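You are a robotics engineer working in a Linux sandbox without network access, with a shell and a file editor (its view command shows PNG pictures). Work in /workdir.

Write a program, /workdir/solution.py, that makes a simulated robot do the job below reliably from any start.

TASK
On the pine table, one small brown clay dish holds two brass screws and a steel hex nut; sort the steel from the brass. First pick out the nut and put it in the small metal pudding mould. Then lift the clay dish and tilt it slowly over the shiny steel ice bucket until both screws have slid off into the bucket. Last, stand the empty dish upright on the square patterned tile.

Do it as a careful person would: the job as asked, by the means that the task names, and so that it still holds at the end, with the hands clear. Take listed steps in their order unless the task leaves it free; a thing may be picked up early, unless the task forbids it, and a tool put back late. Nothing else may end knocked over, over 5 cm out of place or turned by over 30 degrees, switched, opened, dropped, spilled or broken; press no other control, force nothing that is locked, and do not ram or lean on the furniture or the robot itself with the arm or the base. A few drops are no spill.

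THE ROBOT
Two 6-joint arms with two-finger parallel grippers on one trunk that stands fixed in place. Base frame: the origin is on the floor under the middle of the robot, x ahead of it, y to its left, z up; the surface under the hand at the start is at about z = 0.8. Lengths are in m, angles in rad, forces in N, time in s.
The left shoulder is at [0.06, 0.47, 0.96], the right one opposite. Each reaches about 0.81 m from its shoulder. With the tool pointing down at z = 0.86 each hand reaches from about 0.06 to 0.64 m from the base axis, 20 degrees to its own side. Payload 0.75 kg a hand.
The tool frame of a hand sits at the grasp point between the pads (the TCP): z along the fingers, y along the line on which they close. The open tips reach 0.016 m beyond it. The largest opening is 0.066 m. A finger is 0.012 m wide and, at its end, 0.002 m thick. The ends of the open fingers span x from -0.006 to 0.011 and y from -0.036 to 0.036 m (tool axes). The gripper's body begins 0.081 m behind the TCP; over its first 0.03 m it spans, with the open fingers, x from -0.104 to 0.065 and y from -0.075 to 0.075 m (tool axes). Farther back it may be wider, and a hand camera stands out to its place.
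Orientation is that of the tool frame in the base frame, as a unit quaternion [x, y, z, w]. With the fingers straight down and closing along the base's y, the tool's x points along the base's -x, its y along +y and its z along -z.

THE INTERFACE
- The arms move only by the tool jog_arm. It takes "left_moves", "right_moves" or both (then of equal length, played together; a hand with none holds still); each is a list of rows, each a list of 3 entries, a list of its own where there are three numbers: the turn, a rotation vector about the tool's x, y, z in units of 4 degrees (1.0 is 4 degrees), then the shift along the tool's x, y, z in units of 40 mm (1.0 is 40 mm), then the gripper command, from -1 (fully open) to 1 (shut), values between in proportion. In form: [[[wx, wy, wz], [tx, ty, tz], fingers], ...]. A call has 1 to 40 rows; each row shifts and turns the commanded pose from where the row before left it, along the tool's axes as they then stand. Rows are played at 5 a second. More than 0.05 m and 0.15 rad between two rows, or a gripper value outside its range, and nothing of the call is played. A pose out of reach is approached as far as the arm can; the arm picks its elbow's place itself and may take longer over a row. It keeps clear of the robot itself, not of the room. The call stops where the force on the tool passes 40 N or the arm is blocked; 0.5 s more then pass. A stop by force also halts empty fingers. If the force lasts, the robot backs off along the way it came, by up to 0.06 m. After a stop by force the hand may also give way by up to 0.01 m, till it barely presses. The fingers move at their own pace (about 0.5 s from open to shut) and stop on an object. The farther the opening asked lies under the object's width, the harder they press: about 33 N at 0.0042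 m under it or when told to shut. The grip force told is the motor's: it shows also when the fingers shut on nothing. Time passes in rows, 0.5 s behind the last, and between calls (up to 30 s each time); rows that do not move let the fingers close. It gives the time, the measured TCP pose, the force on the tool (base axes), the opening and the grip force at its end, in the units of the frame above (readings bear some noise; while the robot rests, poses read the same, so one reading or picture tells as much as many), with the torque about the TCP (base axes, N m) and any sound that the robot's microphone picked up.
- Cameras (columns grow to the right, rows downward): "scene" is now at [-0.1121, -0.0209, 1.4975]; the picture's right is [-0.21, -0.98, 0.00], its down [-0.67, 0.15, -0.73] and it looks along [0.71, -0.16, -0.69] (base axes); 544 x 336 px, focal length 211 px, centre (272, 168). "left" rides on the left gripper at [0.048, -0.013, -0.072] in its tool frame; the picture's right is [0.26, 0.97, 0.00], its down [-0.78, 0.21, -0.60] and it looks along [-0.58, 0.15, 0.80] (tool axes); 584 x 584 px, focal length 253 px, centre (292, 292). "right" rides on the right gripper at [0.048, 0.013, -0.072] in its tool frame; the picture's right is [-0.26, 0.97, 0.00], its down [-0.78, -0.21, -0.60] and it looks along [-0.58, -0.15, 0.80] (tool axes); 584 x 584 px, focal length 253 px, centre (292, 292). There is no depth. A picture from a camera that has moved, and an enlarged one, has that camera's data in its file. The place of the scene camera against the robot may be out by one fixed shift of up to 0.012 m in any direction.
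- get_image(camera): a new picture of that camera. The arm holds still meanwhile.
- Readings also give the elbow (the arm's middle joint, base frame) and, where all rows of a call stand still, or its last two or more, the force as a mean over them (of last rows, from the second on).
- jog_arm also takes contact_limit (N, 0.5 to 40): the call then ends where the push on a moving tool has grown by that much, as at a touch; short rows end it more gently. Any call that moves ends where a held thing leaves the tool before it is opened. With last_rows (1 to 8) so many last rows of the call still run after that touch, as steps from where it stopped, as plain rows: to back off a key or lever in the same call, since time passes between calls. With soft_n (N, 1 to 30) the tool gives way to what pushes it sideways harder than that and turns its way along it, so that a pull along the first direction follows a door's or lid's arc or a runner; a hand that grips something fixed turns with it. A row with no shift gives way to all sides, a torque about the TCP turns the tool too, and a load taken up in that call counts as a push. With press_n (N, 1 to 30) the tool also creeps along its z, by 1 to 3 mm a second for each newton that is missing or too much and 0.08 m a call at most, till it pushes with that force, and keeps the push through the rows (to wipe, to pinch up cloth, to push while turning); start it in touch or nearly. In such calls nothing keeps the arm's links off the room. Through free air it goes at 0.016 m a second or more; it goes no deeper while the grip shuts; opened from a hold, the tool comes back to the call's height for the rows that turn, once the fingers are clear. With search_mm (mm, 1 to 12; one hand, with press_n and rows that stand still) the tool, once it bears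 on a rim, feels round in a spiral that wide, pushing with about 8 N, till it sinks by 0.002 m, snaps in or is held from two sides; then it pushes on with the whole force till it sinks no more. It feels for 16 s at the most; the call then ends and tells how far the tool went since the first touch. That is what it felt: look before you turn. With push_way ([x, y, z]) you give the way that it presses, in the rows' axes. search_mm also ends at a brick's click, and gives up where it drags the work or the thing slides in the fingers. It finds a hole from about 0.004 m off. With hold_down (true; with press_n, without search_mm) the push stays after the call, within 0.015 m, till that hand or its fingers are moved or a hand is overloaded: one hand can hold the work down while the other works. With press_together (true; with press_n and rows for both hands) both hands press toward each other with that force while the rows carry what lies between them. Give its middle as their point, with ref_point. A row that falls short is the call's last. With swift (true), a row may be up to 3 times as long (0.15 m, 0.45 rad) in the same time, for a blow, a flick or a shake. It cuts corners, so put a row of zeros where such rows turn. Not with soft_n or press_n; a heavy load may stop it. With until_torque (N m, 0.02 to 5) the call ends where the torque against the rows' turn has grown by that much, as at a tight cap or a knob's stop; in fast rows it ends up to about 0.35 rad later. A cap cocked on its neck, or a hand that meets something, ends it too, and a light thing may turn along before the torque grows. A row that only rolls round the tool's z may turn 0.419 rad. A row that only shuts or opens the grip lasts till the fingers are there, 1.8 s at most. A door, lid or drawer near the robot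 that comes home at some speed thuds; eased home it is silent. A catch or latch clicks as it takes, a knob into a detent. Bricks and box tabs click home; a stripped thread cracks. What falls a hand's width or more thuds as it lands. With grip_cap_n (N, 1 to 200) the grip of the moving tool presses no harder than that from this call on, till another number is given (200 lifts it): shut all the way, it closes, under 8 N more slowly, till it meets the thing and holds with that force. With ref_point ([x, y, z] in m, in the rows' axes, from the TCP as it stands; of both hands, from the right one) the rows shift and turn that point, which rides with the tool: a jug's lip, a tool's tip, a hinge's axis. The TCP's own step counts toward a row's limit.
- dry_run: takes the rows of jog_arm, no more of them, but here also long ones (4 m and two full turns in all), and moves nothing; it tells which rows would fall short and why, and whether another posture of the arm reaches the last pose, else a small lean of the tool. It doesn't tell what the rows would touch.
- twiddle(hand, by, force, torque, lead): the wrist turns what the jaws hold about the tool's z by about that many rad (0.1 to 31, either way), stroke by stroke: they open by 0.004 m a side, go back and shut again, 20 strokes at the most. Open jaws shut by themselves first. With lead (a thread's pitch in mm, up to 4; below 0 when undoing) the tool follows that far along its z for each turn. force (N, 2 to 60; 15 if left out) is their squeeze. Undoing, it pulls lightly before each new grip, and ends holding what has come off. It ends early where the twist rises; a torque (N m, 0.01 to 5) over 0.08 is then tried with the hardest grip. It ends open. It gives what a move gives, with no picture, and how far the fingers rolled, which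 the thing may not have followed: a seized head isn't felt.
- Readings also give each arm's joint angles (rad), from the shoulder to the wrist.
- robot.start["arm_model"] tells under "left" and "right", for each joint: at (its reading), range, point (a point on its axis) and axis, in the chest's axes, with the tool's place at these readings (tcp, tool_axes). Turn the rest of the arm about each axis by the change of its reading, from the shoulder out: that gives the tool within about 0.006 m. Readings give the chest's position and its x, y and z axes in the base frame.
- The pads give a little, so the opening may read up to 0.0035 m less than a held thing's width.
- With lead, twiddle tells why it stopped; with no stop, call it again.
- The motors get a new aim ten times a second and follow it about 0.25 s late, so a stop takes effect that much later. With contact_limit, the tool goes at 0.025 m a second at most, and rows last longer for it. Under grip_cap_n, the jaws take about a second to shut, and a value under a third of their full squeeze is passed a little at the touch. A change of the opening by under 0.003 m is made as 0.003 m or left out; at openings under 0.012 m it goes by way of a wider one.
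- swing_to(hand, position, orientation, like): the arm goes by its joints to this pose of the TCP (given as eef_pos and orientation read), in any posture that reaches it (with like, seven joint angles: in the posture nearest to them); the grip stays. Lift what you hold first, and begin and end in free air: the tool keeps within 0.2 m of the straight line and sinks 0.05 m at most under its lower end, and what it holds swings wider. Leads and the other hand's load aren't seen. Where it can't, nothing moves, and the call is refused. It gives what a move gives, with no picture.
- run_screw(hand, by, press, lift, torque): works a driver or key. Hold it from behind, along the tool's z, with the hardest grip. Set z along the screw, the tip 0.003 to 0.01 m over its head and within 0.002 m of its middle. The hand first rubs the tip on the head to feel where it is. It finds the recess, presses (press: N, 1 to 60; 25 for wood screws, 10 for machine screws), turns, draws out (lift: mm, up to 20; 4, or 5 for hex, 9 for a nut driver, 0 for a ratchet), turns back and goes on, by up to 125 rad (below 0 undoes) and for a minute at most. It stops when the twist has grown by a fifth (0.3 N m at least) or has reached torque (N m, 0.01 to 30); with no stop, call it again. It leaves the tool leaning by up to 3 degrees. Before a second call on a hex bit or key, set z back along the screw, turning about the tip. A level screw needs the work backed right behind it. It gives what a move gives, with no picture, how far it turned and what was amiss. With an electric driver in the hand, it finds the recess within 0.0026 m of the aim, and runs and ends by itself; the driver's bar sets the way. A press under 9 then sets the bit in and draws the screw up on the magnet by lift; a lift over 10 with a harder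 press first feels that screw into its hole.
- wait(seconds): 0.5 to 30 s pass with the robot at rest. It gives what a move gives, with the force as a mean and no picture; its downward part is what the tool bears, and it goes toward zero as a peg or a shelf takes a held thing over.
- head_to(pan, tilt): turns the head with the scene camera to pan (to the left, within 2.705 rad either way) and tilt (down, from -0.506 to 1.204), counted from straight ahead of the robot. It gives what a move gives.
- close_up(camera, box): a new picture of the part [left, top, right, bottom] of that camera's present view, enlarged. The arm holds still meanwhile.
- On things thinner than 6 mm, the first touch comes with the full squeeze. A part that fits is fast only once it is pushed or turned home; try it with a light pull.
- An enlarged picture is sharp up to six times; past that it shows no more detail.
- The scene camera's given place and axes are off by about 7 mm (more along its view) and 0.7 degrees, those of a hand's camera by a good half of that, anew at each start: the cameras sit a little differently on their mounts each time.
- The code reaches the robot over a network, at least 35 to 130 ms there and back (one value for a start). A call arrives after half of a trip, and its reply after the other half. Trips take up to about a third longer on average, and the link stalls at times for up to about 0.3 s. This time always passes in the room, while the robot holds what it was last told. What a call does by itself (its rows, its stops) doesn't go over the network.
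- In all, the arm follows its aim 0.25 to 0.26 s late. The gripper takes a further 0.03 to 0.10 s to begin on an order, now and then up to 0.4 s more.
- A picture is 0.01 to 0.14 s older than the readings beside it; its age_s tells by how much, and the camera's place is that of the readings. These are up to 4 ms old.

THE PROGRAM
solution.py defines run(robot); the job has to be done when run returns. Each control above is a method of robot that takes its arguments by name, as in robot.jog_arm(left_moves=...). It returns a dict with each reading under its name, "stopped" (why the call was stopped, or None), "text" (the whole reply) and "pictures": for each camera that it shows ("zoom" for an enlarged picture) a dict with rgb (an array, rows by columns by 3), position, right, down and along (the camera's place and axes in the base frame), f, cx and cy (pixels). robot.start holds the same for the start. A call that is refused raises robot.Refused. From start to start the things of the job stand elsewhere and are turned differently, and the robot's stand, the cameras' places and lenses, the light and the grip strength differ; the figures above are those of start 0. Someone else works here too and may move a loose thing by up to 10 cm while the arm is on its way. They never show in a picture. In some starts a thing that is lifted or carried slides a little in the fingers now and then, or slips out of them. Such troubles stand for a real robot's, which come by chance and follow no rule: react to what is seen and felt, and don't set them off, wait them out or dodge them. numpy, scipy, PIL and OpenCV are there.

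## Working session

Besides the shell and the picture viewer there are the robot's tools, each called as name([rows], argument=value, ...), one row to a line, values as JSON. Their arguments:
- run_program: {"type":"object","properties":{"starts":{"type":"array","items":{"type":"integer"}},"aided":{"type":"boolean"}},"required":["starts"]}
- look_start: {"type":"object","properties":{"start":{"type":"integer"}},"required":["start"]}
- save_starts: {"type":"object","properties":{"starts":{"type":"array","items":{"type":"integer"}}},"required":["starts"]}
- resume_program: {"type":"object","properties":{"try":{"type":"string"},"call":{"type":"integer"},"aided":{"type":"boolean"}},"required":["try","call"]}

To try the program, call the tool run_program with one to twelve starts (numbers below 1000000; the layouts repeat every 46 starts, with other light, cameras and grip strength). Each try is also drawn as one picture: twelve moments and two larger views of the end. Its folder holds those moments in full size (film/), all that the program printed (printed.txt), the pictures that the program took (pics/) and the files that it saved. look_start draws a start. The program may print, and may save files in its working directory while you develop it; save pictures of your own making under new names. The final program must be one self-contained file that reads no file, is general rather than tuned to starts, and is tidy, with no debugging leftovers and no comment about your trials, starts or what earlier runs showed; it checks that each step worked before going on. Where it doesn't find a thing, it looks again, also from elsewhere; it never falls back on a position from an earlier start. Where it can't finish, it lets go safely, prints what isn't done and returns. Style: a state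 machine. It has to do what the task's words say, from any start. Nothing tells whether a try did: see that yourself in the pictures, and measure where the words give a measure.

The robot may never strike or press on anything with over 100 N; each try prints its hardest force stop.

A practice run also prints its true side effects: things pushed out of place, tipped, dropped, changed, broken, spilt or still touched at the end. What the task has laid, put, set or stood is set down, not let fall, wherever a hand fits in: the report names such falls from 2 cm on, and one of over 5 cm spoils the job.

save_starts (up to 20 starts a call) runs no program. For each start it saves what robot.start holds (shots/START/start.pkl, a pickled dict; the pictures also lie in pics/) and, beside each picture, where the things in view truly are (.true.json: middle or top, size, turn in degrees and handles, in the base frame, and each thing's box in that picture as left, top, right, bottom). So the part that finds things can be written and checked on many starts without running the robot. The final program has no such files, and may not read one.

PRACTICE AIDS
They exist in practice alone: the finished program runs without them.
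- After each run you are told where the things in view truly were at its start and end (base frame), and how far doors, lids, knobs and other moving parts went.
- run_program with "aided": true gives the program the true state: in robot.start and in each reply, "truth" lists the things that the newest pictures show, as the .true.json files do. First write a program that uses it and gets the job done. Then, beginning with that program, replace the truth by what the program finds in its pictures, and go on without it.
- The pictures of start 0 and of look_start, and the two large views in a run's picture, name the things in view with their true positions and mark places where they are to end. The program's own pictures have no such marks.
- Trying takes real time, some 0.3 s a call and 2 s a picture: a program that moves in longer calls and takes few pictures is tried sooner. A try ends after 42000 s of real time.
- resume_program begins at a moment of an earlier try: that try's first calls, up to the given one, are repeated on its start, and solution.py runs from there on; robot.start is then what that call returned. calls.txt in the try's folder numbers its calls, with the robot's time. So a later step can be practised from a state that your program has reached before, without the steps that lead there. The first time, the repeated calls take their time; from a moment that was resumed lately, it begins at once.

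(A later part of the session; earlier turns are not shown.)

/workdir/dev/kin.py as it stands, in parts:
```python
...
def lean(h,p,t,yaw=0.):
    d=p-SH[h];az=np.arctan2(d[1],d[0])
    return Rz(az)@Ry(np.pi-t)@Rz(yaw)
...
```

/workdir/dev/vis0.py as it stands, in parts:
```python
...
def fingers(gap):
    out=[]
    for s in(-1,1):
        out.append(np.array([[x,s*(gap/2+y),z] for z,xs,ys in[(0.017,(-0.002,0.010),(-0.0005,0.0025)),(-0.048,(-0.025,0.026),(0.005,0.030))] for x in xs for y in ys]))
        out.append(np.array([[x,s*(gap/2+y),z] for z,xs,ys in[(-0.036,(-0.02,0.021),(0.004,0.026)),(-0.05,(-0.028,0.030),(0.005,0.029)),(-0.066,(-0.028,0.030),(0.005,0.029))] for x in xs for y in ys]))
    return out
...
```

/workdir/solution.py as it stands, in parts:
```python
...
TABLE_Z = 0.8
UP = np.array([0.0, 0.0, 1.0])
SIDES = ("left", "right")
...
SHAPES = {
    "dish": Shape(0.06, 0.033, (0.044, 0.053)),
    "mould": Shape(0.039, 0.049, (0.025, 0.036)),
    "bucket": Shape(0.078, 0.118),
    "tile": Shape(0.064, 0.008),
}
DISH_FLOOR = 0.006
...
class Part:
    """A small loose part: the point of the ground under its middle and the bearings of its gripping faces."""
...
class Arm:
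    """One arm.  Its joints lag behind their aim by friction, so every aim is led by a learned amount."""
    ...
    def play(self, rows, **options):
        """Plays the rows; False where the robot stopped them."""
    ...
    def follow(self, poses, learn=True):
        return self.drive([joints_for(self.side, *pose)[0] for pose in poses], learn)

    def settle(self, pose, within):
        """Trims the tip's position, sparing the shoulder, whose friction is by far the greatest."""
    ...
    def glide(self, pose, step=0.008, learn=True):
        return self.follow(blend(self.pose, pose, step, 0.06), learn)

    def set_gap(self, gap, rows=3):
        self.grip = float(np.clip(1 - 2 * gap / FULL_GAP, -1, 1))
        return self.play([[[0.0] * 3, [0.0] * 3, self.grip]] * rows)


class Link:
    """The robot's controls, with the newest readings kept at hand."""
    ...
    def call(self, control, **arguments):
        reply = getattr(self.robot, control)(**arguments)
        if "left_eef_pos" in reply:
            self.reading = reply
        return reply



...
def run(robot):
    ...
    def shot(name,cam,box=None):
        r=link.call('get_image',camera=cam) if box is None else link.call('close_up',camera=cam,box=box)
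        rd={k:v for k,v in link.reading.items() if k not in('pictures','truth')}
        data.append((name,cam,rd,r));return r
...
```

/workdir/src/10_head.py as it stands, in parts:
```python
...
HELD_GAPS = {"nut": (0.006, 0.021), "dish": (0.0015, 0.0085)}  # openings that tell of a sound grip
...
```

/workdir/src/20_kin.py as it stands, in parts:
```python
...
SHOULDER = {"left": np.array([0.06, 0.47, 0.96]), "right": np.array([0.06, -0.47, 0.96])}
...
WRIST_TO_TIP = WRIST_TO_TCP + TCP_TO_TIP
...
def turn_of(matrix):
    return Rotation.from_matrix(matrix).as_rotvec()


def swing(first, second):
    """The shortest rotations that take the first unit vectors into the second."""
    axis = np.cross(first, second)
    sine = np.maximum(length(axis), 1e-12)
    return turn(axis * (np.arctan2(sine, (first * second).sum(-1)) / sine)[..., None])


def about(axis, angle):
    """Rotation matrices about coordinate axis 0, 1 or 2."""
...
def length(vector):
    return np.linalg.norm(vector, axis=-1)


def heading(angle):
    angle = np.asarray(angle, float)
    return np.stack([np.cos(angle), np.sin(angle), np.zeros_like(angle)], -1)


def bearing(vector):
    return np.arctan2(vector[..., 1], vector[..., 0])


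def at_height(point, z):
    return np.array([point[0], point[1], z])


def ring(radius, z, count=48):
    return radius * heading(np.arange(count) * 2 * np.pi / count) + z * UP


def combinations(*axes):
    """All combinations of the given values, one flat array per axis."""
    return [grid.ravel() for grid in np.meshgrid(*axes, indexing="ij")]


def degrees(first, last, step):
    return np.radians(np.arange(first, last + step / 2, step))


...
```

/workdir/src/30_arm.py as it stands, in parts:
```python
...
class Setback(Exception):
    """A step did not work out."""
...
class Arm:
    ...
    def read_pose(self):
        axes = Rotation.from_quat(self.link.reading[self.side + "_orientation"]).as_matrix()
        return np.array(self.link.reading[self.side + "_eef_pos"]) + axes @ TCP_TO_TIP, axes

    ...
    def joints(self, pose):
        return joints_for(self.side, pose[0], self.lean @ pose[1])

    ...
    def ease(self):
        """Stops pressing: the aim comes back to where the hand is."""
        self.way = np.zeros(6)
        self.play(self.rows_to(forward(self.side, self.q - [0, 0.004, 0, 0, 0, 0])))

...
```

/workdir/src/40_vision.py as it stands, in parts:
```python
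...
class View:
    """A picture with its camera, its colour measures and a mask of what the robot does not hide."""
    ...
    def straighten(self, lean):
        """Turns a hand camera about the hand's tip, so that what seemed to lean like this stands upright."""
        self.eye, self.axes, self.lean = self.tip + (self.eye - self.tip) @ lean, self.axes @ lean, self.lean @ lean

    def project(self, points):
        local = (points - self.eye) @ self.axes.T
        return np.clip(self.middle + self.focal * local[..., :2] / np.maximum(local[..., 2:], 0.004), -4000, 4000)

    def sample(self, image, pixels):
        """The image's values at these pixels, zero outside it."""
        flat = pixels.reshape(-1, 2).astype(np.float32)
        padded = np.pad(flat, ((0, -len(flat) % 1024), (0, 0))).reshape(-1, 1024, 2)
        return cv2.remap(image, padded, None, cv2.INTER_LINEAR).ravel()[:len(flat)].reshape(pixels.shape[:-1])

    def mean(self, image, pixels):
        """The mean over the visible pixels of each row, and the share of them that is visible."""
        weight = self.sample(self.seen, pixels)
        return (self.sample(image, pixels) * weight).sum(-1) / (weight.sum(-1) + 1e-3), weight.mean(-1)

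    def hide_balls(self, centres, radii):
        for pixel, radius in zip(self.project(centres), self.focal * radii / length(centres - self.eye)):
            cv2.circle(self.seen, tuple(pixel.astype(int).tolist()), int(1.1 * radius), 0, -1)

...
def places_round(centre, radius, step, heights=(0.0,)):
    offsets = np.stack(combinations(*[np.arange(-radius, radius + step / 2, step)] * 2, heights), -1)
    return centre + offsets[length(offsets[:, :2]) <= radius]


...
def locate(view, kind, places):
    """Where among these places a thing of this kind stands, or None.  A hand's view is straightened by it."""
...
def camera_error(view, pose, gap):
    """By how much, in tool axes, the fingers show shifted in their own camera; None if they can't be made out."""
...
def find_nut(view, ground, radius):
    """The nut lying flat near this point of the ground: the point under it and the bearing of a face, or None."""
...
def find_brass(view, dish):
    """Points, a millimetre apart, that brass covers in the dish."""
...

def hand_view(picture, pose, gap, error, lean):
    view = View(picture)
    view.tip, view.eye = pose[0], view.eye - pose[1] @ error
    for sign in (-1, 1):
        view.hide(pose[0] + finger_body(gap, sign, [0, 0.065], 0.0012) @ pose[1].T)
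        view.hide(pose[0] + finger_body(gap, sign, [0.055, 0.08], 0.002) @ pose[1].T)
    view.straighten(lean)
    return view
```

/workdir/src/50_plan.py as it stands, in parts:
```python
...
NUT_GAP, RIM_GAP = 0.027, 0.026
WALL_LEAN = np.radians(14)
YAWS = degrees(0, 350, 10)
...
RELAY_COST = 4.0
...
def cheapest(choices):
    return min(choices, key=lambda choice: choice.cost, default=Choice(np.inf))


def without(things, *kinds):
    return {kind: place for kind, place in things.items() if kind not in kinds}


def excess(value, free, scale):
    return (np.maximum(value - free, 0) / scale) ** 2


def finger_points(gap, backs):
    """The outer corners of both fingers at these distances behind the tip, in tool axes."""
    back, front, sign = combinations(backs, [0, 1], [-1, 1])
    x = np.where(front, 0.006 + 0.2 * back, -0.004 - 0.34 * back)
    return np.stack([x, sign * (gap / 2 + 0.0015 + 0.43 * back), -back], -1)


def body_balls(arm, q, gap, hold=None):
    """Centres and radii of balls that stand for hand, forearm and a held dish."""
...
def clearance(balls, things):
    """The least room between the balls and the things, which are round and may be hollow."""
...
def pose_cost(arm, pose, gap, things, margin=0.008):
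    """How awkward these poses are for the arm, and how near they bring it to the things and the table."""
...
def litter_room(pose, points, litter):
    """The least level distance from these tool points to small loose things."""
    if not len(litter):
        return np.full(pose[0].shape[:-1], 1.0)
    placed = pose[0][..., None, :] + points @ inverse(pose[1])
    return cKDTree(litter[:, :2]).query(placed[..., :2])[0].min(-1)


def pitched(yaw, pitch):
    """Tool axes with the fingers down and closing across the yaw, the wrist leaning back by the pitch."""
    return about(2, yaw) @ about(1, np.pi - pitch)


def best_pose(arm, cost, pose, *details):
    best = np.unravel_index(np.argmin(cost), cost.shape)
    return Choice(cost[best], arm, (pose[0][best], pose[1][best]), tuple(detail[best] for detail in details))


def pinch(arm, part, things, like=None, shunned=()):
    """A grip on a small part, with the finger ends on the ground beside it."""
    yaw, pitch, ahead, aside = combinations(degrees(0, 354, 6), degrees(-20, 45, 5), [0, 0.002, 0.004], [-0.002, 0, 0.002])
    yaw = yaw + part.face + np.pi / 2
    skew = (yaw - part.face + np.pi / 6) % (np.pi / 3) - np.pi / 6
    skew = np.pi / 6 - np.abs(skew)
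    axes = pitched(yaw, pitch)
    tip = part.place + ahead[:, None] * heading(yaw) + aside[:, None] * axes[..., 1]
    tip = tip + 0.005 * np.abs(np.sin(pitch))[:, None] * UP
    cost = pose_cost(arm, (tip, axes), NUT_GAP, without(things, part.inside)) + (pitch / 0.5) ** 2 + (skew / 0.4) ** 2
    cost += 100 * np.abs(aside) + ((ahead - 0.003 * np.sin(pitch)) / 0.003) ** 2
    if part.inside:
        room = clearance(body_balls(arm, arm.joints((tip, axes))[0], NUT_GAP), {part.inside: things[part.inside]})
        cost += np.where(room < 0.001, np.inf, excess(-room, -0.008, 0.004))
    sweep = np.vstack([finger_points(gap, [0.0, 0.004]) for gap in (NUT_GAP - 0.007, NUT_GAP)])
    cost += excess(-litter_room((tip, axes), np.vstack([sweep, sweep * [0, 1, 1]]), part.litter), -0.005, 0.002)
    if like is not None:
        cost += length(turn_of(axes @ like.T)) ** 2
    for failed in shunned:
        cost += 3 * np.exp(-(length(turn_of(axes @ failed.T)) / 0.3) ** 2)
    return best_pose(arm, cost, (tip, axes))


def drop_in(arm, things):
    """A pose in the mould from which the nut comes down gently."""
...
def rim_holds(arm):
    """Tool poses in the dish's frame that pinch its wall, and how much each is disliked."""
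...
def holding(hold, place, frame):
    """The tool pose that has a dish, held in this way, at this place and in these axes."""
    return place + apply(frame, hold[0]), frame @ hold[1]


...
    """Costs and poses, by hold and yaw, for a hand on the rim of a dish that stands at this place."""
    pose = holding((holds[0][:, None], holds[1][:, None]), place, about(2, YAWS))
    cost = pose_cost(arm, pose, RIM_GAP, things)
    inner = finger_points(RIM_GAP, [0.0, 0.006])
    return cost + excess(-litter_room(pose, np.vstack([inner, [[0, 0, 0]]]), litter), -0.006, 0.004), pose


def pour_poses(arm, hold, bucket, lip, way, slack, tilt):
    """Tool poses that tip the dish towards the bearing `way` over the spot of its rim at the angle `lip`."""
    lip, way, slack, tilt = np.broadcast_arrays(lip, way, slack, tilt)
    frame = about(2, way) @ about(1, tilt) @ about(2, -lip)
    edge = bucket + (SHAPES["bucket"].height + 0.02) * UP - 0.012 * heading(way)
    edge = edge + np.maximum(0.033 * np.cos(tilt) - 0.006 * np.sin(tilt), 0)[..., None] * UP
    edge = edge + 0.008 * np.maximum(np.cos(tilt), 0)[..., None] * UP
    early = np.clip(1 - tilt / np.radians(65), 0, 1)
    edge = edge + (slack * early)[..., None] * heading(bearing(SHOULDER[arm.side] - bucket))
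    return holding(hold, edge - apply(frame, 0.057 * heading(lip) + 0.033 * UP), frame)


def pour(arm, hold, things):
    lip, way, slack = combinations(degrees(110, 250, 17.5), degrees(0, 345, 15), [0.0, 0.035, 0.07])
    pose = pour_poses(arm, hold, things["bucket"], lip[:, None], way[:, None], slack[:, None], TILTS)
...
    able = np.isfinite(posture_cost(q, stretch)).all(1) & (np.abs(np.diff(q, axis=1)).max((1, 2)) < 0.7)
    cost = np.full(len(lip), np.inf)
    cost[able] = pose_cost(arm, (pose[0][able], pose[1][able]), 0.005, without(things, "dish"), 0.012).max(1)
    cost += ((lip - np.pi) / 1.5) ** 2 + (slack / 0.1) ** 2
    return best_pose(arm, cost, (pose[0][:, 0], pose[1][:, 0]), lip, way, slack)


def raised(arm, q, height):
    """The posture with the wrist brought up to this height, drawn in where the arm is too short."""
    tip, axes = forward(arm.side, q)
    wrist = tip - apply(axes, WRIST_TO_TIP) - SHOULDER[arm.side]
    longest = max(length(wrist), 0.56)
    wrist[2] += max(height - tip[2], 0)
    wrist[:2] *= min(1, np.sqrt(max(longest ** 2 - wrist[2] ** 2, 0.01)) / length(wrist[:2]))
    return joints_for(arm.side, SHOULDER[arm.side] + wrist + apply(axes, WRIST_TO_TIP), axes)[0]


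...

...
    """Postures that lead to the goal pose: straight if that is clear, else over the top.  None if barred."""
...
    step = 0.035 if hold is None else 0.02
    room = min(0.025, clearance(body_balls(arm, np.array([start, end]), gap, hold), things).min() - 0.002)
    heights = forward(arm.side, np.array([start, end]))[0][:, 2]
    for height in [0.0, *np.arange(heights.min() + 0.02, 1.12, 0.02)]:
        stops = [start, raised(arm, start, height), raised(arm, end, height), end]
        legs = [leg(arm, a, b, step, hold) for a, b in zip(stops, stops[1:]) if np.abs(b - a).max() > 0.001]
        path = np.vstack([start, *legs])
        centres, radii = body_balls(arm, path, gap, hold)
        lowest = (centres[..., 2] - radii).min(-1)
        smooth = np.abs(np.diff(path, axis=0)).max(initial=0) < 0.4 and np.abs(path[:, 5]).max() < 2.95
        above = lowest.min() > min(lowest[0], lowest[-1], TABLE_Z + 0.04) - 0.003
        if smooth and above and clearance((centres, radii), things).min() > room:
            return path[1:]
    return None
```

```bash
cd /workdir; python - <<'E'
s=open('src/50_plan.py').read()
s=s.replace('''    yaw = yaw + part.face + np.pi / 2
    skew = (yaw - part.face + np.pi / 6) % (np.pi / 3) - np.pi / 6
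    skew = np.pi / 6 - np.abs(skew)
''','''    skew = (yaw + np.pi / 6) % (np.pi / 3) - np.pi / 6
    yaw = yaw + part.face + np.pi / 2
''')
a=s.index('def stand_costs');b=s.index('def pour_poses')
s=s[:a]+'''def stand_costs(arm, holds, place, things, litter=()):
    """Costs and poses, by hold and yaw, for a hand that holds a thing standing at this place."""
    pose = holding((holds[0][..., None, :], holds[1][..., None, :, :]), place, about(2, YAWS))
    tips = np.vstack([finger_points(RIM_GAP, [0.0, 0.006]), [[0, 0, 0]]])
    return pose_cost(arm, pose, RIM_GAP, things) + excess(-litter_room(pose, tips, litter), -0.006, 0.004), pose


def rim_grip(arm, things, litter, onward, like=None):
    """A grip on the dish's wall; onward tells for each hold what the rest of the way would cost."""
    holds, dislike = rim_holds(arm)
    cost, pose = stand_costs(arm, holds, things["dish"], without(things, "dish"), litter)
    cost = cost + (dislike + onward)[:, None]
    if like is not None:
        cost += length(turn_of((pose[1] @ like.T).reshape(-1, 3, 3))).reshape(cost.shape) ** 2
    return best_pose(arm, cost, pose)


def onward_costs(arm, goal, things):
    """For each hold on the rim, the cost of pouring into the bucket or of standing the dish on the tile."""
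    holds = rim_holds(arm)[0]
    if goal == "bucket":
        return np.array([pour(arm, hold, things).cost for hold in zip(*holds)])
    return stand_costs(arm, holds, on_tile(things), without(things, "dish", "tile"))[0].min(1)


def on_tile(things):
    return things["tile"] + SHAPES["tile"].height * UP


def relay_spots(things, radius, front, arms, origin):
    """Places on the table for a hand-over, the most promising first."""
    x, y = combinations(np.arange(front + radius, 0.66, 0.015), np.arange(-0.3, 0.31, 0.015))
    spots = np.stack([x, y, np.full_like(x, TABLE_Z)], -1)
    room = np.min([length((spots - at)[:, :2]) - SHAPES[kind].reach - radius for kind, at in things.items()], 0)
    cost = excess(-room, -0.06, 0.025) + length(spots - origin)
    for arm in arms:
        cost += excess(length((spots - SHOULDER[arm.side])[:, :2]), 0.58, 0.04)
    order = np.argsort(cost)
    return spots[order[room[order] > 0.015]]


'''+s[b:]
s=s.replace('''def route(arm, start, goal, things, gap, hold=None):
    """Postures that lead to the goal pose: straight if that is clear, else over the top.  None if barred."""
    end = arm.joints(goal)[0]
''','''def route(arm, goal, things):
    """Postures that lead to the goal pose: straight if that is clear, else over the top."""
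    start, end, gap = arm.q, arm.joints(goal)[0], arm.gap
    hold = arm.hold if arm.load == "dish" else None
''').replace('''            return path[1:]
    return None
''','''            return path
    raise Setback(f"there is no clear way for the {arm.side} arm")


def stand_off(arm, target, axes, things):
    """A pose well clear of everything, from which the hand's camera sees the target."""
    for rise in np.arange(0, 0.11, 0.02):
        pose = target - 0.11 * axes[:, 2] + rise * UP, axes
        q, stretch = arm.joints(pose)
        if clearance(body_balls(arm, q, NUT_GAP), things) > 0.03:
            break
    return within_reach(arm, pose)


def within_reach(arm, pose):
    """The pose, drawn in towards the shoulder if it would stretch the arm too far."""
    wrist = (pose[0] - arm.lean @ pose[1] @ WRIST_TO_TIP - SHOULDER[arm.side]) * [1, 1, 0]
    return pose[0] - wrist / length(wrist) * 1.15 * max(arm.joints(pose)[1] - 0.57, 0), pose[1]
''')
open('src/50_plan.py','w').write(s)
s=open('src/20_kin.py').read()
s+='''

def lifted(pose, height):
    return pose[0] + height * UP, pose[1]
'''
open('src/20_kin.py','w').write(s)
E
cat > src/60_job.py <<'E'


# ---------------------------------------------------------------- the job

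HEAD = {"pan": 0.0, "tilt": 0.85}
MOST_SETBACKS, MOST_STEPS = 12, 80


class Job:
    """The state machine.  Every state is a method that returns the next state, or None at the end."""

    def __init__(self, robot):
        self.link = Link(robot)
        self.arms = [Arm(self.link, side) for side in SIDES]
        self.arm = None  # the arm at work
        self.plan = None  # the grip that it is to take
        self.direct = False  # whether it can finish the step, or has to hand the thing over
        self.things = {}  # places as the scene camera sees them
        self.front = np.inf  # the table is known to reach at least this near
        self.overview = None
        self.nut, self.litter = None, np.zeros((0, 3))
        self.failed_grips = []
        self.nut_sorted = self.poured = self.dish_stood = False
        self.setbacks = []

    def run(self):
        state = self.survey
        for _ in range(MOST_STEPS):
            try:
                state = state()
            except Setback as setback:
                self.setbacks.append(str(setback))
                state = self.recover if len(self.setbacks) < MOST_SETBACKS else None
            if state is None:
                break
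        if not (self.nut_sorted and self.poured and self.dish_stood):
            self.give_up()

    # ------------------------------------------------------------ looking

    def offset(self, arm):
        known = [each.offset for each in (arm, *self.arms) if each.offset is not None]
        return known[0] if known else np.zeros(3)

    def world(self, arm):
        """The things that stand on the table, in this arm's reckoning."""
        return {kind: place + self.offset(arm) for kind, place in self.things.items() if kind != arm.load}

    def scene_view(self, points=None):
        """The scene camera's picture with the arms masked out, enlarged to frame the given points."""
        if points is None:
            view = self.overview = View(self.link.call("get_image", camera="scene")["pictures"]["scene"])
        else:
            size, pixels = np.array(self.overview.seen.shape[::-1]), self.overview.project(points)
            box = size * np.clip((np.ptp(pixels, axis=0) / size).max(), 1 / 6, 1)
            corner = np.clip((pixels.min(0) + pixels.max(0) - box) / 2, 0, size - box)
            reply = self.link.call("close_up", camera="scene", box=np.r_[corner, corner + box].round().astype(int).tolist())
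            view = View(reply["pictures"]["zoom"])
        for arm in self.arms:
            centres, radii = body_balls(arm, arm.q, arm.gap, arm.hold if arm.load == "dish" else None)
            view.hide_balls(centres - self.offset(arm), radii + (0.03 if arm.offset is None else 0.015))
        return view

    def hand_view(self, arm):
        picture = self.link.call("get_image", camera=arm.side)["pictures"][arm.side]
        return hand_view(picture, arm.read_pose, arm.gap, arm.camera_error, arm.lean)

    def calibrate(self, arm):
        """Finds the fingers in their own camera, against one piece of table or another."""
        for yaw in (0.0, 0.6, -0.6):
            self.travel(arm, self.park_pose(arm, yaw))
            picture = self.link.call("get_image", camera=arm.side)["pictures"][arm.side]
            arm.camera_error = camera_error(View(picture), arm.read_pose, arm.gap)
            if arm.camera_error is not None:
                return
        raise Setback(f"the {arm.side} camera does not show the fingers")

    def refresh(self, *kinds):
        """Looks whether things have been moved; returns those that the scene camera finds."""
        view = self.scene_view(np.vstack([self.things[kind] + ring(0.19, z, 8) for kind in kinds for z in (0, 0.1)]))
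        found = {kind: locate(view, kind, places_round(self.things[kind], 0.125, 0.005)) for kind in kinds}
        found = {kind: place for kind, place in found.items() if place is not None}
        self.things.update(found)
        return found

    def sight(self, arm, kind, radius):
        """Finds a thing with the hand's camera and learns the arm's errors from it.  Returns the straightened view."""
        view = self.hand_view(arm)
        place = locate(view, kind, places_round(self.world(arm)[kind], radius, radius / 12, (-0.01, 0, 0.01)))
        if place is None:
            raise Setback(f"the {arm.side} camera does not find the {kind}")
        if length(place - self.world(arm)[kind]) > (0.05 if arm.offset is None else 0.025):
            self.things[kind] = at_height(place - self.offset(arm), TABLE_Z)
        arm.lean, arm.offset = view.lean, place - self.things[kind]
        return view

    def find_things(self):
        x, y = combinations(np.arange(0.27, 0.76, 0.006), np.arange(-0.58, 0.58, 0.006))
        places = np.stack([x, y, np.full_like(x, TABLE_Z)], -1)
        self.link.call("head_to", **HEAD)
        self.scene_view()
        view = self.wide = self.scene_view(np.vstack([places, places + 0.1 * UP]))
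        found = {kind: locate(view, kind, places) for kind in SHAPES}
        if self.poured and found["tile"] is None:
            found["tile"] = self.things["tile"]
        missing = [kind for kind, place in found.items() if place is None]
        if missing:
            raise Setback("not found: " + ", ".join(missing))
        self.things = found
        self.front = min(self.front, min(place[0] for place in found.values()) - 0.02)

    # ------------------------------------------------------------ moving

    def park_pose(self, arm, yaw=0.0):
        return np.array([0.3, SHOULDER[arm.side][1], 1.15]), pitched(yaw, 0.0)

    def travel(self, arm, pose, within=None):
        arm.follow(route(arm, pose, self.world(arm)))
        if within:
            arm.settle(pose, within)

    def approach(self, kind, target, axes):
        """Goes to where the hand's camera sees a thing, looks whether anything has moved meanwhile, and sights it."""
        arm = self.arm
        for _ in range(3):
            aimed = self.things[kind]
            self.travel(arm, stand_off(arm, self.world(arm)[kind] + target, axes, self.world(arm)))
            self.refresh(*without(self.things, arm.load))
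            if length(self.things[kind] - aimed) < 0.02:
                break
        return self.sight(arm, kind, 0.11)

    def set_down(self, pose):
        """Lowers what the hand holds till the ground bears it, lets go and draws the hand clear."""
        arm = self.arm
        arm.glide(lifted(pose, 0.012), 0.005)
        arm.settle(lifted(pose, 0.012), 0.003)
        for depth in np.arange(-0.007, 0.024, 0.005):
            height = arm.pose[0][2]
            arm.follow(arm.joints(lifted(pose, -depth))[0][None], learn=False)
            if depth > -0.005 and height - arm.pose[0][2] < 0.002:
                break
        arm.ease()
        self.release(0.02 if arm.load == "dish" else NUT_GAP)

    def release(self, gap):
        arm = self.arm
        arm.load = arm.hold = None
        arm.set_gap(gap)
        tip, axes = arm.pose
        arm.glide(within_reach(arm, (tip + 0.03 * UP - 0.025 * axes[:, 2], axes)), 0.006)

    def hand_over(self, kind, radius, taking_cost):
        """Sets what the hand holds down where it can be taken up again at the least cost."""
        arm = self.arm
        spots = relay_spots(without(self.things, arm.load), radius, self.front, self.arms, arm.pose[0])[:60]
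        spots = spots[bareness(self.wide, spots, radius + 0.01, self.things) > 0.75]
        choices = []
        for spot in spots[:30:3]:
            choice = best_pose(arm, *stand_costs(arm, arm.hold, spot + self.offset(arm), self.world(arm)))
            choices.append(replace(choice, cost=choice.cost + taking_cost(spot), details=spot))
        choice = cheapest(choices)
        if not np.isfinite(choice.cost):
            raise Setback(f"there is no place to hand the {kind} over")
        self.travel(arm, within_reach(arm, lifted(choice.pose, 0.03)))
        self.set_down(choice.pose)
        return choice.details

    # ------------------------------------------------------------ states

    def survey(self):
        """With both arms out of the way, finds everything and decides what is left to do."""
        for arm in self.arms:
            if arm.camera_error is None:
                self.calibrate(arm)
            elif length(arm.pose[0] - self.park_pose(arm)[0]) > 0.05:
                self.travel(arm, self.park_pose(arm))
        self.find_things()
        dish = self.things["dish"]
        view = self.scene_view(dish + ring(0.07, 0.015))
        self.litter = find_brass(view, dish) - dish
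        nut = find_nut(view, dish + DISH_FLOOR * UP, 0.04)
        if nut:
            self.nut_sorted, self.nut = False, Part(*nut, "dish", dish + self.litter)
        elif not self.nut_sorted:
            self.nut = self.find_stray_nut()
        if not self.nut_sorted:
            return self.choose_nut_grip
        if len(self.litter):
            self.poured = False
        self.dish_stood = self.poured and self.stands_on_tile()
        return None if self.dish_stood else self.choose_dish_grip

    def find_stray_nut(self):
        for centre in [self.nut.place] if self.nut else []:
            centre = at_height(centre, TABLE_Z)
            nut = find_nut(self.scene_view(centre + ring(0.08, 0.0)), centre, 0.06)
            if nut:
                return Part(*nut)
        raise Setback("the nut is not to be found")

    def stands_on_tile(self):
        return length((self.things["dish"] - self.things["tile"])[:2]) < 0.025

    def nut_for(self, arm):
        return replace(self.nut, place=self.nut.place + self.offset(arm), litter=np.reshape(self.nut.litter, (-1, 3)) + self.offset(arm))

    def choose_nut_grip(self):
        grips = [pinch(arm, self.nut_for(arm), self.world(arm)) for arm in self.arms]
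        drops = [drop_in(arm, self.world(arm)).cost for arm in self.arms]
        direct = cheapest(replace(grip, cost=grip.cost + drop) for grip, drop in zip(grips, drops))
        self.direct = direct.cost <= cheapest(grips).cost + min(drops) + RELAY_COST + 1
        self.plan = direct if self.direct else cheapest(grips)
        self.arm = self.plan.arm
        if not np.isfinite(self.plan.cost + min(drops)):
            raise Setback("the nut or the mould is out of reach")
        return self.pick_nut

    def see_nut(self, axes):
        """From a stand-off in this posture, finds the nut in the working arm's reckoning."""
        arm = self.arm
        if self.nut.inside:
            view = self.approach("dish", self.nut.place - self.things["dish"], axes)
            dish = self.world(arm)["dish"]
            nut, litter = find_nut(view, dish + DISH_FLOOR * UP, 0.04), find_brass(view, dish)
        else:
            self.travel(arm, stand_off(arm, self.nut.place + self.offset(arm), axes, self.world(arm)))
            nut, litter = find_nut(self.hand_view(arm), self.nut.place + self.offset(arm), 0.05), ()
        if not nut:
            raise Setback("the hand's camera does not find the nut")
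        return Part(*nut, self.nut.inside, litter)

    def pick_nut(self):
        arm, plan = self.arm, self.plan
        arm.set_gap(NUT_GAP)
        for _ in range(2):
            nut = self.see_nut(plan.pose[1])
            plan = pinch(arm, nut, self.world(arm), arm.pose[1], self.failed_grips)
            if not np.isfinite(plan.cost):
                raise Setback("there is no grip on the nut")
            if length(turn_of(plan.pose[1] @ arm.pose[1].T)) < 0.45:
                break
        pose = plan.pose
        self.travel(arm, lifted(pose, 0.035))
        for _ in range(3):
            arm.glide(lifted(pose, 0.018))
            arm.settle(lifted(pose, 0.018), 0.002)
            seen = find_nut(self.hand_view(arm), nut.place, 0.012)
            if not seen:
                raise Setback("the nut is no longer under the hand")
            shift, nut.place = seen[0] - nut.place, seen[0]
            pose = pose[0] + shift, pose[1]
            if length(shift) < 0.004:
                break
        arm.glide(lifted(pose, 0.011), 0.004)
        arm.settle(lifted(pose, 0.011), 0.001)
        arm.glide(lifted(pose, -0.003), 0.003, learn=False)
        arm.set_gap(0)
        if not 0.0125 < arm.gap < HELD_GAPS["nut"][1]:
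            self.failed_grips.append(pose[1])
            self.release(NUT_GAP)
            raise Setback("the fingers did not close on the nut alone")
        arm.load, arm.hold = "nut", (arm.pose[0] - nut.place, arm.pose[1])
        arm.glide(within_reach(arm, lifted(arm.pose, 0.05)), 0.006)
        return self.put_nut_in_mould if self.direct else self.pass_nut

    def pass_nut(self):
        taker = min(self.arms, key=lambda arm: drop_in(arm, self.world(arm)).cost)
        spot = self.hand_over("nut", 0.02, lambda spot: pinch(taker, Part(spot + self.offset(taker), 0.0), self.world(taker)).cost)
        self.nut = Part(spot, 0.0)
        return self.survey

    def put_nut_in_mould(self):
        arm = self.arm
        plan = drop_in(arm, self.world(arm))
        if np.isfinite(plan.cost):
            self.approach("mould", 0.015 * UP, plan.pose[1])
            plan = drop_in(arm, self.world(arm))
        if not np.isfinite(plan.cost):
            return self.pass_nut
        target, axes = plan.pose[0] - self.world(arm)["mould"], plan.pose[1]
        for _ in range(3):
            above = self.world(arm)["mould"] + at_height(target, 0.064), axes
            self.travel(arm, above, 0.002)
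            self.sight(arm, "mould", 0.03)
            if length(self.world(arm)["mould"] + at_height(target, 0.064) - above[0]) < 0.008:
                break
        pose = self.world(arm)["mould"] + target, axes
        arm.glide(lifted(pose, 0.03), 0.006)
        arm.settle(lifted(pose, 0.03), 0.002)
        arm.glide(pose, 0.005, learn=False)
        if arm.pose[0][2] > pose[0][2] + 0.01:
            raise Setback("the hand does not get into the mould")
        arm.load = arm.hold = None
        arm.set_gap(arm.gap + 0.007)
        arm.glide(within_reach(arm, lifted(pose, 0.075)), 0.006)
        self.sight(arm, "mould", 0.03)
        self.nut_sorted = True
        return self.survey

    def choose_dish_grip(self):
        goal = "tile" if self.poured else "bucket"
        self.onward = {arm: onward_costs(arm, goal, self.world(arm)) for arm in self.arms}
        direct = cheapest(self.dish_grip(arm, self.litter, True) for arm in self.arms)
        relayed = cheapest(self.dish_grip(arm, self.litter, False) for arm in self.arms)
        rest = min((rim_holds(arm)[1] + costs).min() for arm, costs in self.onward.items())
        self.direct = direct.cost <= relayed.cost + rest + RELAY_COST
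        self.plan = direct if self.direct else relayed
        self.arm = self.plan.arm
        if not np.isfinite(self.plan.cost + rest):
            raise Setback(f"the dish or the {goal} is out of reach")
        return self.pick_dish

    def dish_grip(self, arm, litter, direct, like=None):
        things = self.world(arm)
        return rim_grip(arm, things, things["dish"] + litter, self.onward[arm] if direct else 0.0, like)

    def pick_dish(self):
        arm, plan = self.arm, self.plan
        arm.set_gap(RIM_GAP)
        target = plan.pose[0] - self.world(arm)["dish"]
        view = self.approach("dish", 0.4 * target, plan.pose[1])
        dish = self.world(arm)["dish"]
        plan = self.dish_grip(arm, np.vstack([self.litter, find_brass(view, dish) - dish]), self.direct, arm.pose[1])
        if not np.isfinite(plan.cost):
            raise Setback("there is no grip on the dish")
        target, axes = plan.pose[0] - dish, plan.pose[1]
        wall = UP + np.tan(WALL_LEAN) * heading(bearing(target))
        for _ in range(3):
            above = self.world(arm)["dish"] + target + 0.04 * wall, axes
            self.travel(arm, above, 0.003)
            self.sight(arm, "dish", 0.03)
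            if length(self.world(arm)["dish"] + target + 0.04 * wall - above[0]) < 0.008:
                break
        pose = self.world(arm)["dish"] + target, axes
        arm.glide((pose[0] + 0.012 * wall, axes), 0.006)
        arm.settle((pose[0] + 0.012 * wall, axes), 0.002)
        arm.glide(pose, 0.004, learn=False)
        if arm.pose[0][2] > pose[0][2] + 0.006:
            raise Setback("the fingers do not get down beside the dish's wall")
        arm.set_gap(0)
        if not HELD_GAPS["dish"][0] < arm.gap < HELD_GAPS["dish"][1]:
            self.release(RIM_GAP)
            raise Setback("the fingers did not close on the dish's wall alone")
        arm.load, arm.hold = "dish", facing(arm.pose[0] - self.world(arm)["dish"], arm.pose[1])
        arm.glide(within_reach(arm, lifted(arm.pose, 0.035)), 0.005)
        if not self.direct:
            return self.pass_dish
        return self.stand_dish if self.poured else self.pour_screws

    def check_hold(self):
        """Measures how the dish now sits in the fingers.  Returns the brass seen in it, or None if it was not made out."""
        arm = self.arm
        view = self.hand_view(arm)
        view.straighten(swing(UP, arm.pose[1] @ arm.hold[1][2]))
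        axes = view.lean.T @ arm.read_pose[1]
        expected = view.tip - axes @ arm.hold[1].T @ arm.hold[0]
        place = locate(view, "dish", places_round(expected, 0.012, 0.003, (-0.008, -0.004, 0, 0.004)))
        if place is None:
            return None
        arm.hold = facing(view.tip - place, view.lean.T @ arm.read_pose[1])
        return find_brass(view, place)

    def pass_dish(self):
        goal = "tile" if self.poured else "bucket"
        self.check_hold()
        onward = {arm: onward_costs(arm, goal, without(self.world(arm), "dish")) for arm in self.arms}
        taker = min(self.arms, key=lambda arm: (rim_holds(arm)[1] + onward[arm]).min())
        self.things["dish"] = self.hand_over("dish", 0.06, lambda spot: rim_grip(
            taker, {**self.world(taker), "dish": spot + self.offset(taker)}, (), onward[taker]).cost)
        return self.survey

    def pour_screws(self):
        arm = self.arm
        self.check_hold()
        self.refresh("bucket")
        plan = pour(arm, arm.hold, self.world(arm))
        if not np.isfinite(plan.cost):
            return self.pass_dish
        self.travel(arm, plan.pose, 0.005)
        bucket = self.things["bucket"]

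        def tip(first, last, step):
            poses = pour_poses(arm, arm.hold, bucket + self.offset(arm), *plan.details, degrees(first, last, step))
            arm.follow(arm.joints(poses)[0])

        for first, last in ((0, 50), (50, 120)):
            if not self.refresh("bucket") or length(self.things["bucket"] - bucket) > 0.012:
                tip(first, 0, -4)
                raise Setback("the bucket is not under the dish")
            tip(first, last, 2.5)
        arm.play([], rests=8)
        tip(120, 0, -5)
        brass = self.check_hold()
        if brass is not None and len(brass):
            raise Setback("there is still brass in the dish")
        self.poured, self.litter = True, np.zeros((0, 3))
        return self.stand_dish

    def stand_dish(self):
        arm = self.arm
        for _ in range(3):
            self.check_hold()
            self.refresh("tile")
            things, aimed = self.world(arm), self.things["tile"]
            plan = best_pose(arm, *stand_costs(arm, arm.hold, on_tile(things), without(things, "tile")))
            if plan.cost > RELAY_COST + 1:
                return self.pass_dish
            self.travel(arm, within_reach(arm, lifted(plan.pose, 0.035)))
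            self.refresh("tile")
            if length(self.things["tile"] - aimed) < 0.015:
                self.set_down(plan.pose)
                self.things["dish"] = self.things["tile"]
                return self.survey
        raise Setback("the tile does not stay in its place")

    def recover(self):
        """After a setback: goes on with what the hand still holds, or else clears the hand and looks again."""
        arm = self.arm
        if arm is None:
            return self.survey
        if arm.load and arm.gap >= HELD_GAPS[arm.load][0]:
            arm.glide(within_reach(arm, (at_height(arm.pose[0], max(arm.pose[0][2], 0.88)), arm.pose[1])))
            if arm.load == "nut":
                return self.put_nut_in_mould
            return self.stand_dish if self.poured else self.pour_screws
        self.release(max(arm.gap, 0.02))
        return self.survey

    def give_up(self):
        print("Not done:", self.nut_sorted, self.poured, self.dish_stood, self.setbacks)


def run(robot):
    Job(robot).run()
E
cat >> src/50_plan.py <<'E'
E
python - <<'E'
s=open('src/50_plan.py').read()
s=s.replace('''def stand_costs(''','''def facing(tip, axes):
    """A hold on the dish, turned about the dish's axis so that the grip lies on its x axis."""
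    back = about(2, -bearing(tip))
    return back @ tip, back @ axes


def stand_costs(''')
open('src/50_plan.py','w').write(s)
s=open('src/40_vision.py').read()
s=s.replace('''def hand_view(''','''def bareness(view, spots, radius, things):
    """The share of plain table round each spot; where the dish stood in this view counts as table."""
    offsets = np.vstack([ring(radius * k, 0.0, 16) for k in (0.3, 0.65, 1.0)])
    covered = view.sample(np.maximum.reduce([view.grey, view.clay, view.blue]), view.project(spots[:, None] + offsets))
    return 1 - (covered * (length(spots[:, None] + offsets - things["dish"]) > 0.095)).mean(1)


def hand_view(''')
open('src/40_vision.py','w').write(s)
E
cat > dev/debug.py <<'E'


# ================= debug hooks
import pickle as _pk, functools as _ft, traceback as _tb
np.set_printoptions(precision=3,suppress=True,linewidth=200)
_LOG=open('log.txt','w');_DATA=[];_J={}
def P(*a): print(*a,file=_LOG,flush=True)
_SH={'small clay dish':'D','flan mould':'M','ice bucket':'B','tile coaster':'T','hex nut':'N','brass screw':'S'}
def _tr(r): return ' '.join('%s(%.3f,%.3f,%.3f t%d)'%(_SH[t['name']],*t['centre'],t['tilt']) for t in r.get('truth',[]) if t['name'] in _SH)
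_call=Link.call
def _c(self,control,**kw):
    r=_call(self,control,**kw);self.n=getattr(self,'n',0)+1
    if r.get('stopped'): P('    STOP',self.n,r['stopped'][:110])
    h=[l for l in r['text'].split('\n') if l.startswith('heard')]
    if h: P('    ',self.n,h)
    if r.get('pictures'):
        j=_J['j'];self.last=r
        _DATA.append(dict(n=self.n,state=_J.get('s'),cam=kw.get('camera'),rd={k:v for k,v in self.reading.items() if k not in('pictures','truth')},r=r,things=dict(j.things),
            arms={a.side:dict(lean=a.lean,offset=a.offset,err=a.camera_error,load=a.load,hold=a.hold) for a in j.arms}))
    return r
Link.call=_c
def _wrap(cls,name,after=None,before=None):
    f=getattr(cls,name)
    @_ft.wraps(f)
    def g(self,*a,**k):
        if before: before(self,*a,**k)
        try: r=f(self,*a,**k)
        except Setback as e:
            if not getattr(e,'told',0): P('  !! SETBACK in',name,':',e);e.told=1
            raise
        if after: after(self,r,*a,**k)
        return r
    setattr(cls,name,g)
def _enter(n):
    def b(j):
        _J['s']=n;P('%s #%d t=%.0f'%(n.upper(),getattr(j.link,'n',0),j.link.reading['clock']),j.arm.side if j.arm else '')
    return b
_deg=lambda R:np.degrees(turn_of(R)).round(1)
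_mm=lambda v:(np.asarray(v)*1000).round(1)
def _plan(j,r): P('  plan',j.arm.side,'direct' if j.direct else 'relay','cost %.1f'%j.plan.cost,'tilt %.0f'%np.degrees(np.arccos(-j.plan.pose[1][2,2])),'stretch %.3f'%j.arm.joints(j.plan.pose)[1])
for n in ['survey','choose_nut_grip','pick_nut','pass_nut','put_nut_in_mould','choose_dish_grip','pick_dish','pass_dish','pour_screws','stand_dish','recover','give_up']+[n for n in globals().get('_MORE',[])]:
    if hasattr(Job,n): _wrap(Job,n,before=_enter(n),after=_plan if n.startswith('choose') else None)
_wrap(Job,'find_things',lambda j,r:P('  seen',{k:v[:2].round(3).tolist() for k,v in j.things.items()},'\n  true',_tr(j.link.last)))
_wrap(Job,'sight',lambda j,r,arm,kind,*a:P('  sight#%d'%j.link.n,kind,'off',_mm(arm.offset),'lean',_deg(arm.lean)[:2],np.round(r.note,2)))
_wrap(Job,'refresh',lambda j,r,*k:P('  refresh#%d'%j.link.n,{x:(r[x][:2].round(3).tolist() if x in r else None) for x in k}))
_wrap(Job,'check_hold',lambda j,r:P('  hold#%d'%j.link.n,'unseen' if r is None else 'brass %d'%len(r),_mm(j.arm.hold[0]),'up in tool',j.arm.hold[1][2].round(2),'gap',j.arm.gap,_tr(j.link.last)))
_wrap(Arm,'set_gap',lambda a,r,g:P('  gap#%d %.3f -> %.4f'%(a.link.n,g,a.gap),a.link.reading[a.side+'_grasp_force'],'tip',a.pose[0].round(4)))
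def _gl(a,r,pose,step=0.008,learn=True):
    if not learn: P('  glide#%d miss'%a.link.n,_mm(a.pose[0]-pose[0]),'F',a.link.reading[a.side+'_wrist_force'])
_wrap(Arm,'glide',_gl)
def run(robot):
    j=_J['j']=Job(robot)
    try: j.run()
    except Exception: P(_tb.format_exc());raise
    finally:
        P('END t=%.0f'%j.link.reading['clock'],j.nut_sorted,j.poured,j.dish_stood,j.setbacks)
        if j.setbacks: print(j.setbacks)
        _pk.dump(_DATA,open('log.pkl','wb'))
E
cat > build.sh <<'E'
#!/bin/sh
cd /workdir; cat src/*.py > solution.py; [ "$1" = final ] || cat dev/debug.py >> solution.py; cd /tmp && python -c "import sys;sys.path.insert(0,'/workdir');import solution" && wc -l /workdir/solution.py
E
chmod +x build.sh; ./build.sh; df -h /workdir | tail -1
```

```text
1355 /workdir/solution.py
/dev/vda        252G  2.1G   80G   3% /
```

run_program(starts=[4,8], aided=true)

```text
start 4: the program ran to its end; ended at 29 s after 40 calls; force stops 0; side effects: none; picture: runs/012_start4/film.png
truly, at the start (base frame, m): flan mould middle [0.351, 0.313, 0.824], turned 2.0 degrees; small clay dish middle [0.52, 0.172, 0.817], turned 90.0 degrees; ice bucket middle [0.556, 0.354, 0.859], turned -99.0 degrees; brass screw middle [0.512, 0.195, 0.81], turned 89.0 degrees; tile coaster middle [0.43, 0.021, 0.804], turned 62.0 degrees
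truly, at the end (base frame, m): hex nut middle [0.531, 0.172, 0.81], turned 93.0 degrees; flan mould middle [0.351, 0.313, 0.824], turned 2.0 degrees; small clay dish middle [0.52, 0.172, 0.817], turned 90.0 degrees; ice bucket middle [0.556, 0.354, 0.859], turned -99.0 degrees; tile coaster middle [0.43, 0.021, 0.804], turned 62.0 degrees
Not done: False False False ['not found: tile', 'not found: tile', 'not found: tile', 'not found: tile', 'not found: tile', 'not found: tile', 'not found: tile', 'not found: tile', 'not found: tile', 'not found: tile', 'not found: tile', 'not found: tile']
['not found: tile', 'not found: tile', 'not found: tile', 'not found: tile', 'not found: tile', 'not found: tile', 'not found: tile', 'not found: tile', 'not found: tile', 'not found: tile', 'not found: tile', 'not found: tile']

start 8: the program ran to its end; ended at 32 s after 40 calls; force stops 0; side effects: none; picture: runs/012_start8/film.png
truly, at the start (base frame, m): hex nut middle [0.531, 0.023, 0.81], turned 93.0 degrees; flan mould middle [0.369, 0.179, 0.824], turned -41.0 degrees; small clay dish middle [0.52, 0.023, 0.817], turned 90.0 degrees; ice bucket middle [0.56, 0.193, 0.859], turned 90.0 degrees; brass screw middle [0.519, 0.003, 0.81], turned 96.0 degrees; tile coaster middle [0.404, -0.169, 0.804], turned 78.0 degrees
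truly, at the end (base frame, m): hex nut middle [0.531, 0.023, 0.81], turned 93.0 degrees; flan mould middle [0.369, 0.179, 0.824], turned -41.0 degrees; small clay dish middle [0.52, 0.023, 0.817], turned 90.0 degrees; ice bucket middle [0.56, 0.193, 0.859], turned 90.0 degrees; brass screw middle [0.512, 0.046, 0.81], turned 89.0 degrees; brass screw middle [0.519, 0.003, 0.81], turned 96.0 degrees; tile coaster middle [0.404, -0.169, 0.804], turned 78.0 degrees
Not done: False False False ['not found: tile', 'not found: tile', 'not found: tile', 'not found: tile', 'not found: tile', 'not found: tile', 'not found: tile', 'not found: tile', 'not found: tile', 'not found: tile', 'not found: tile', 'not found: tile']
['not found: tile', 'not found: tile', 'not found: tile', 'not found: tile', 'not found: tile', 'not found: tile', 'not found: tile', 'not found: tile', 'not found: tile', 'not found: tile', 'not found: tile', 'not found: tile']
```

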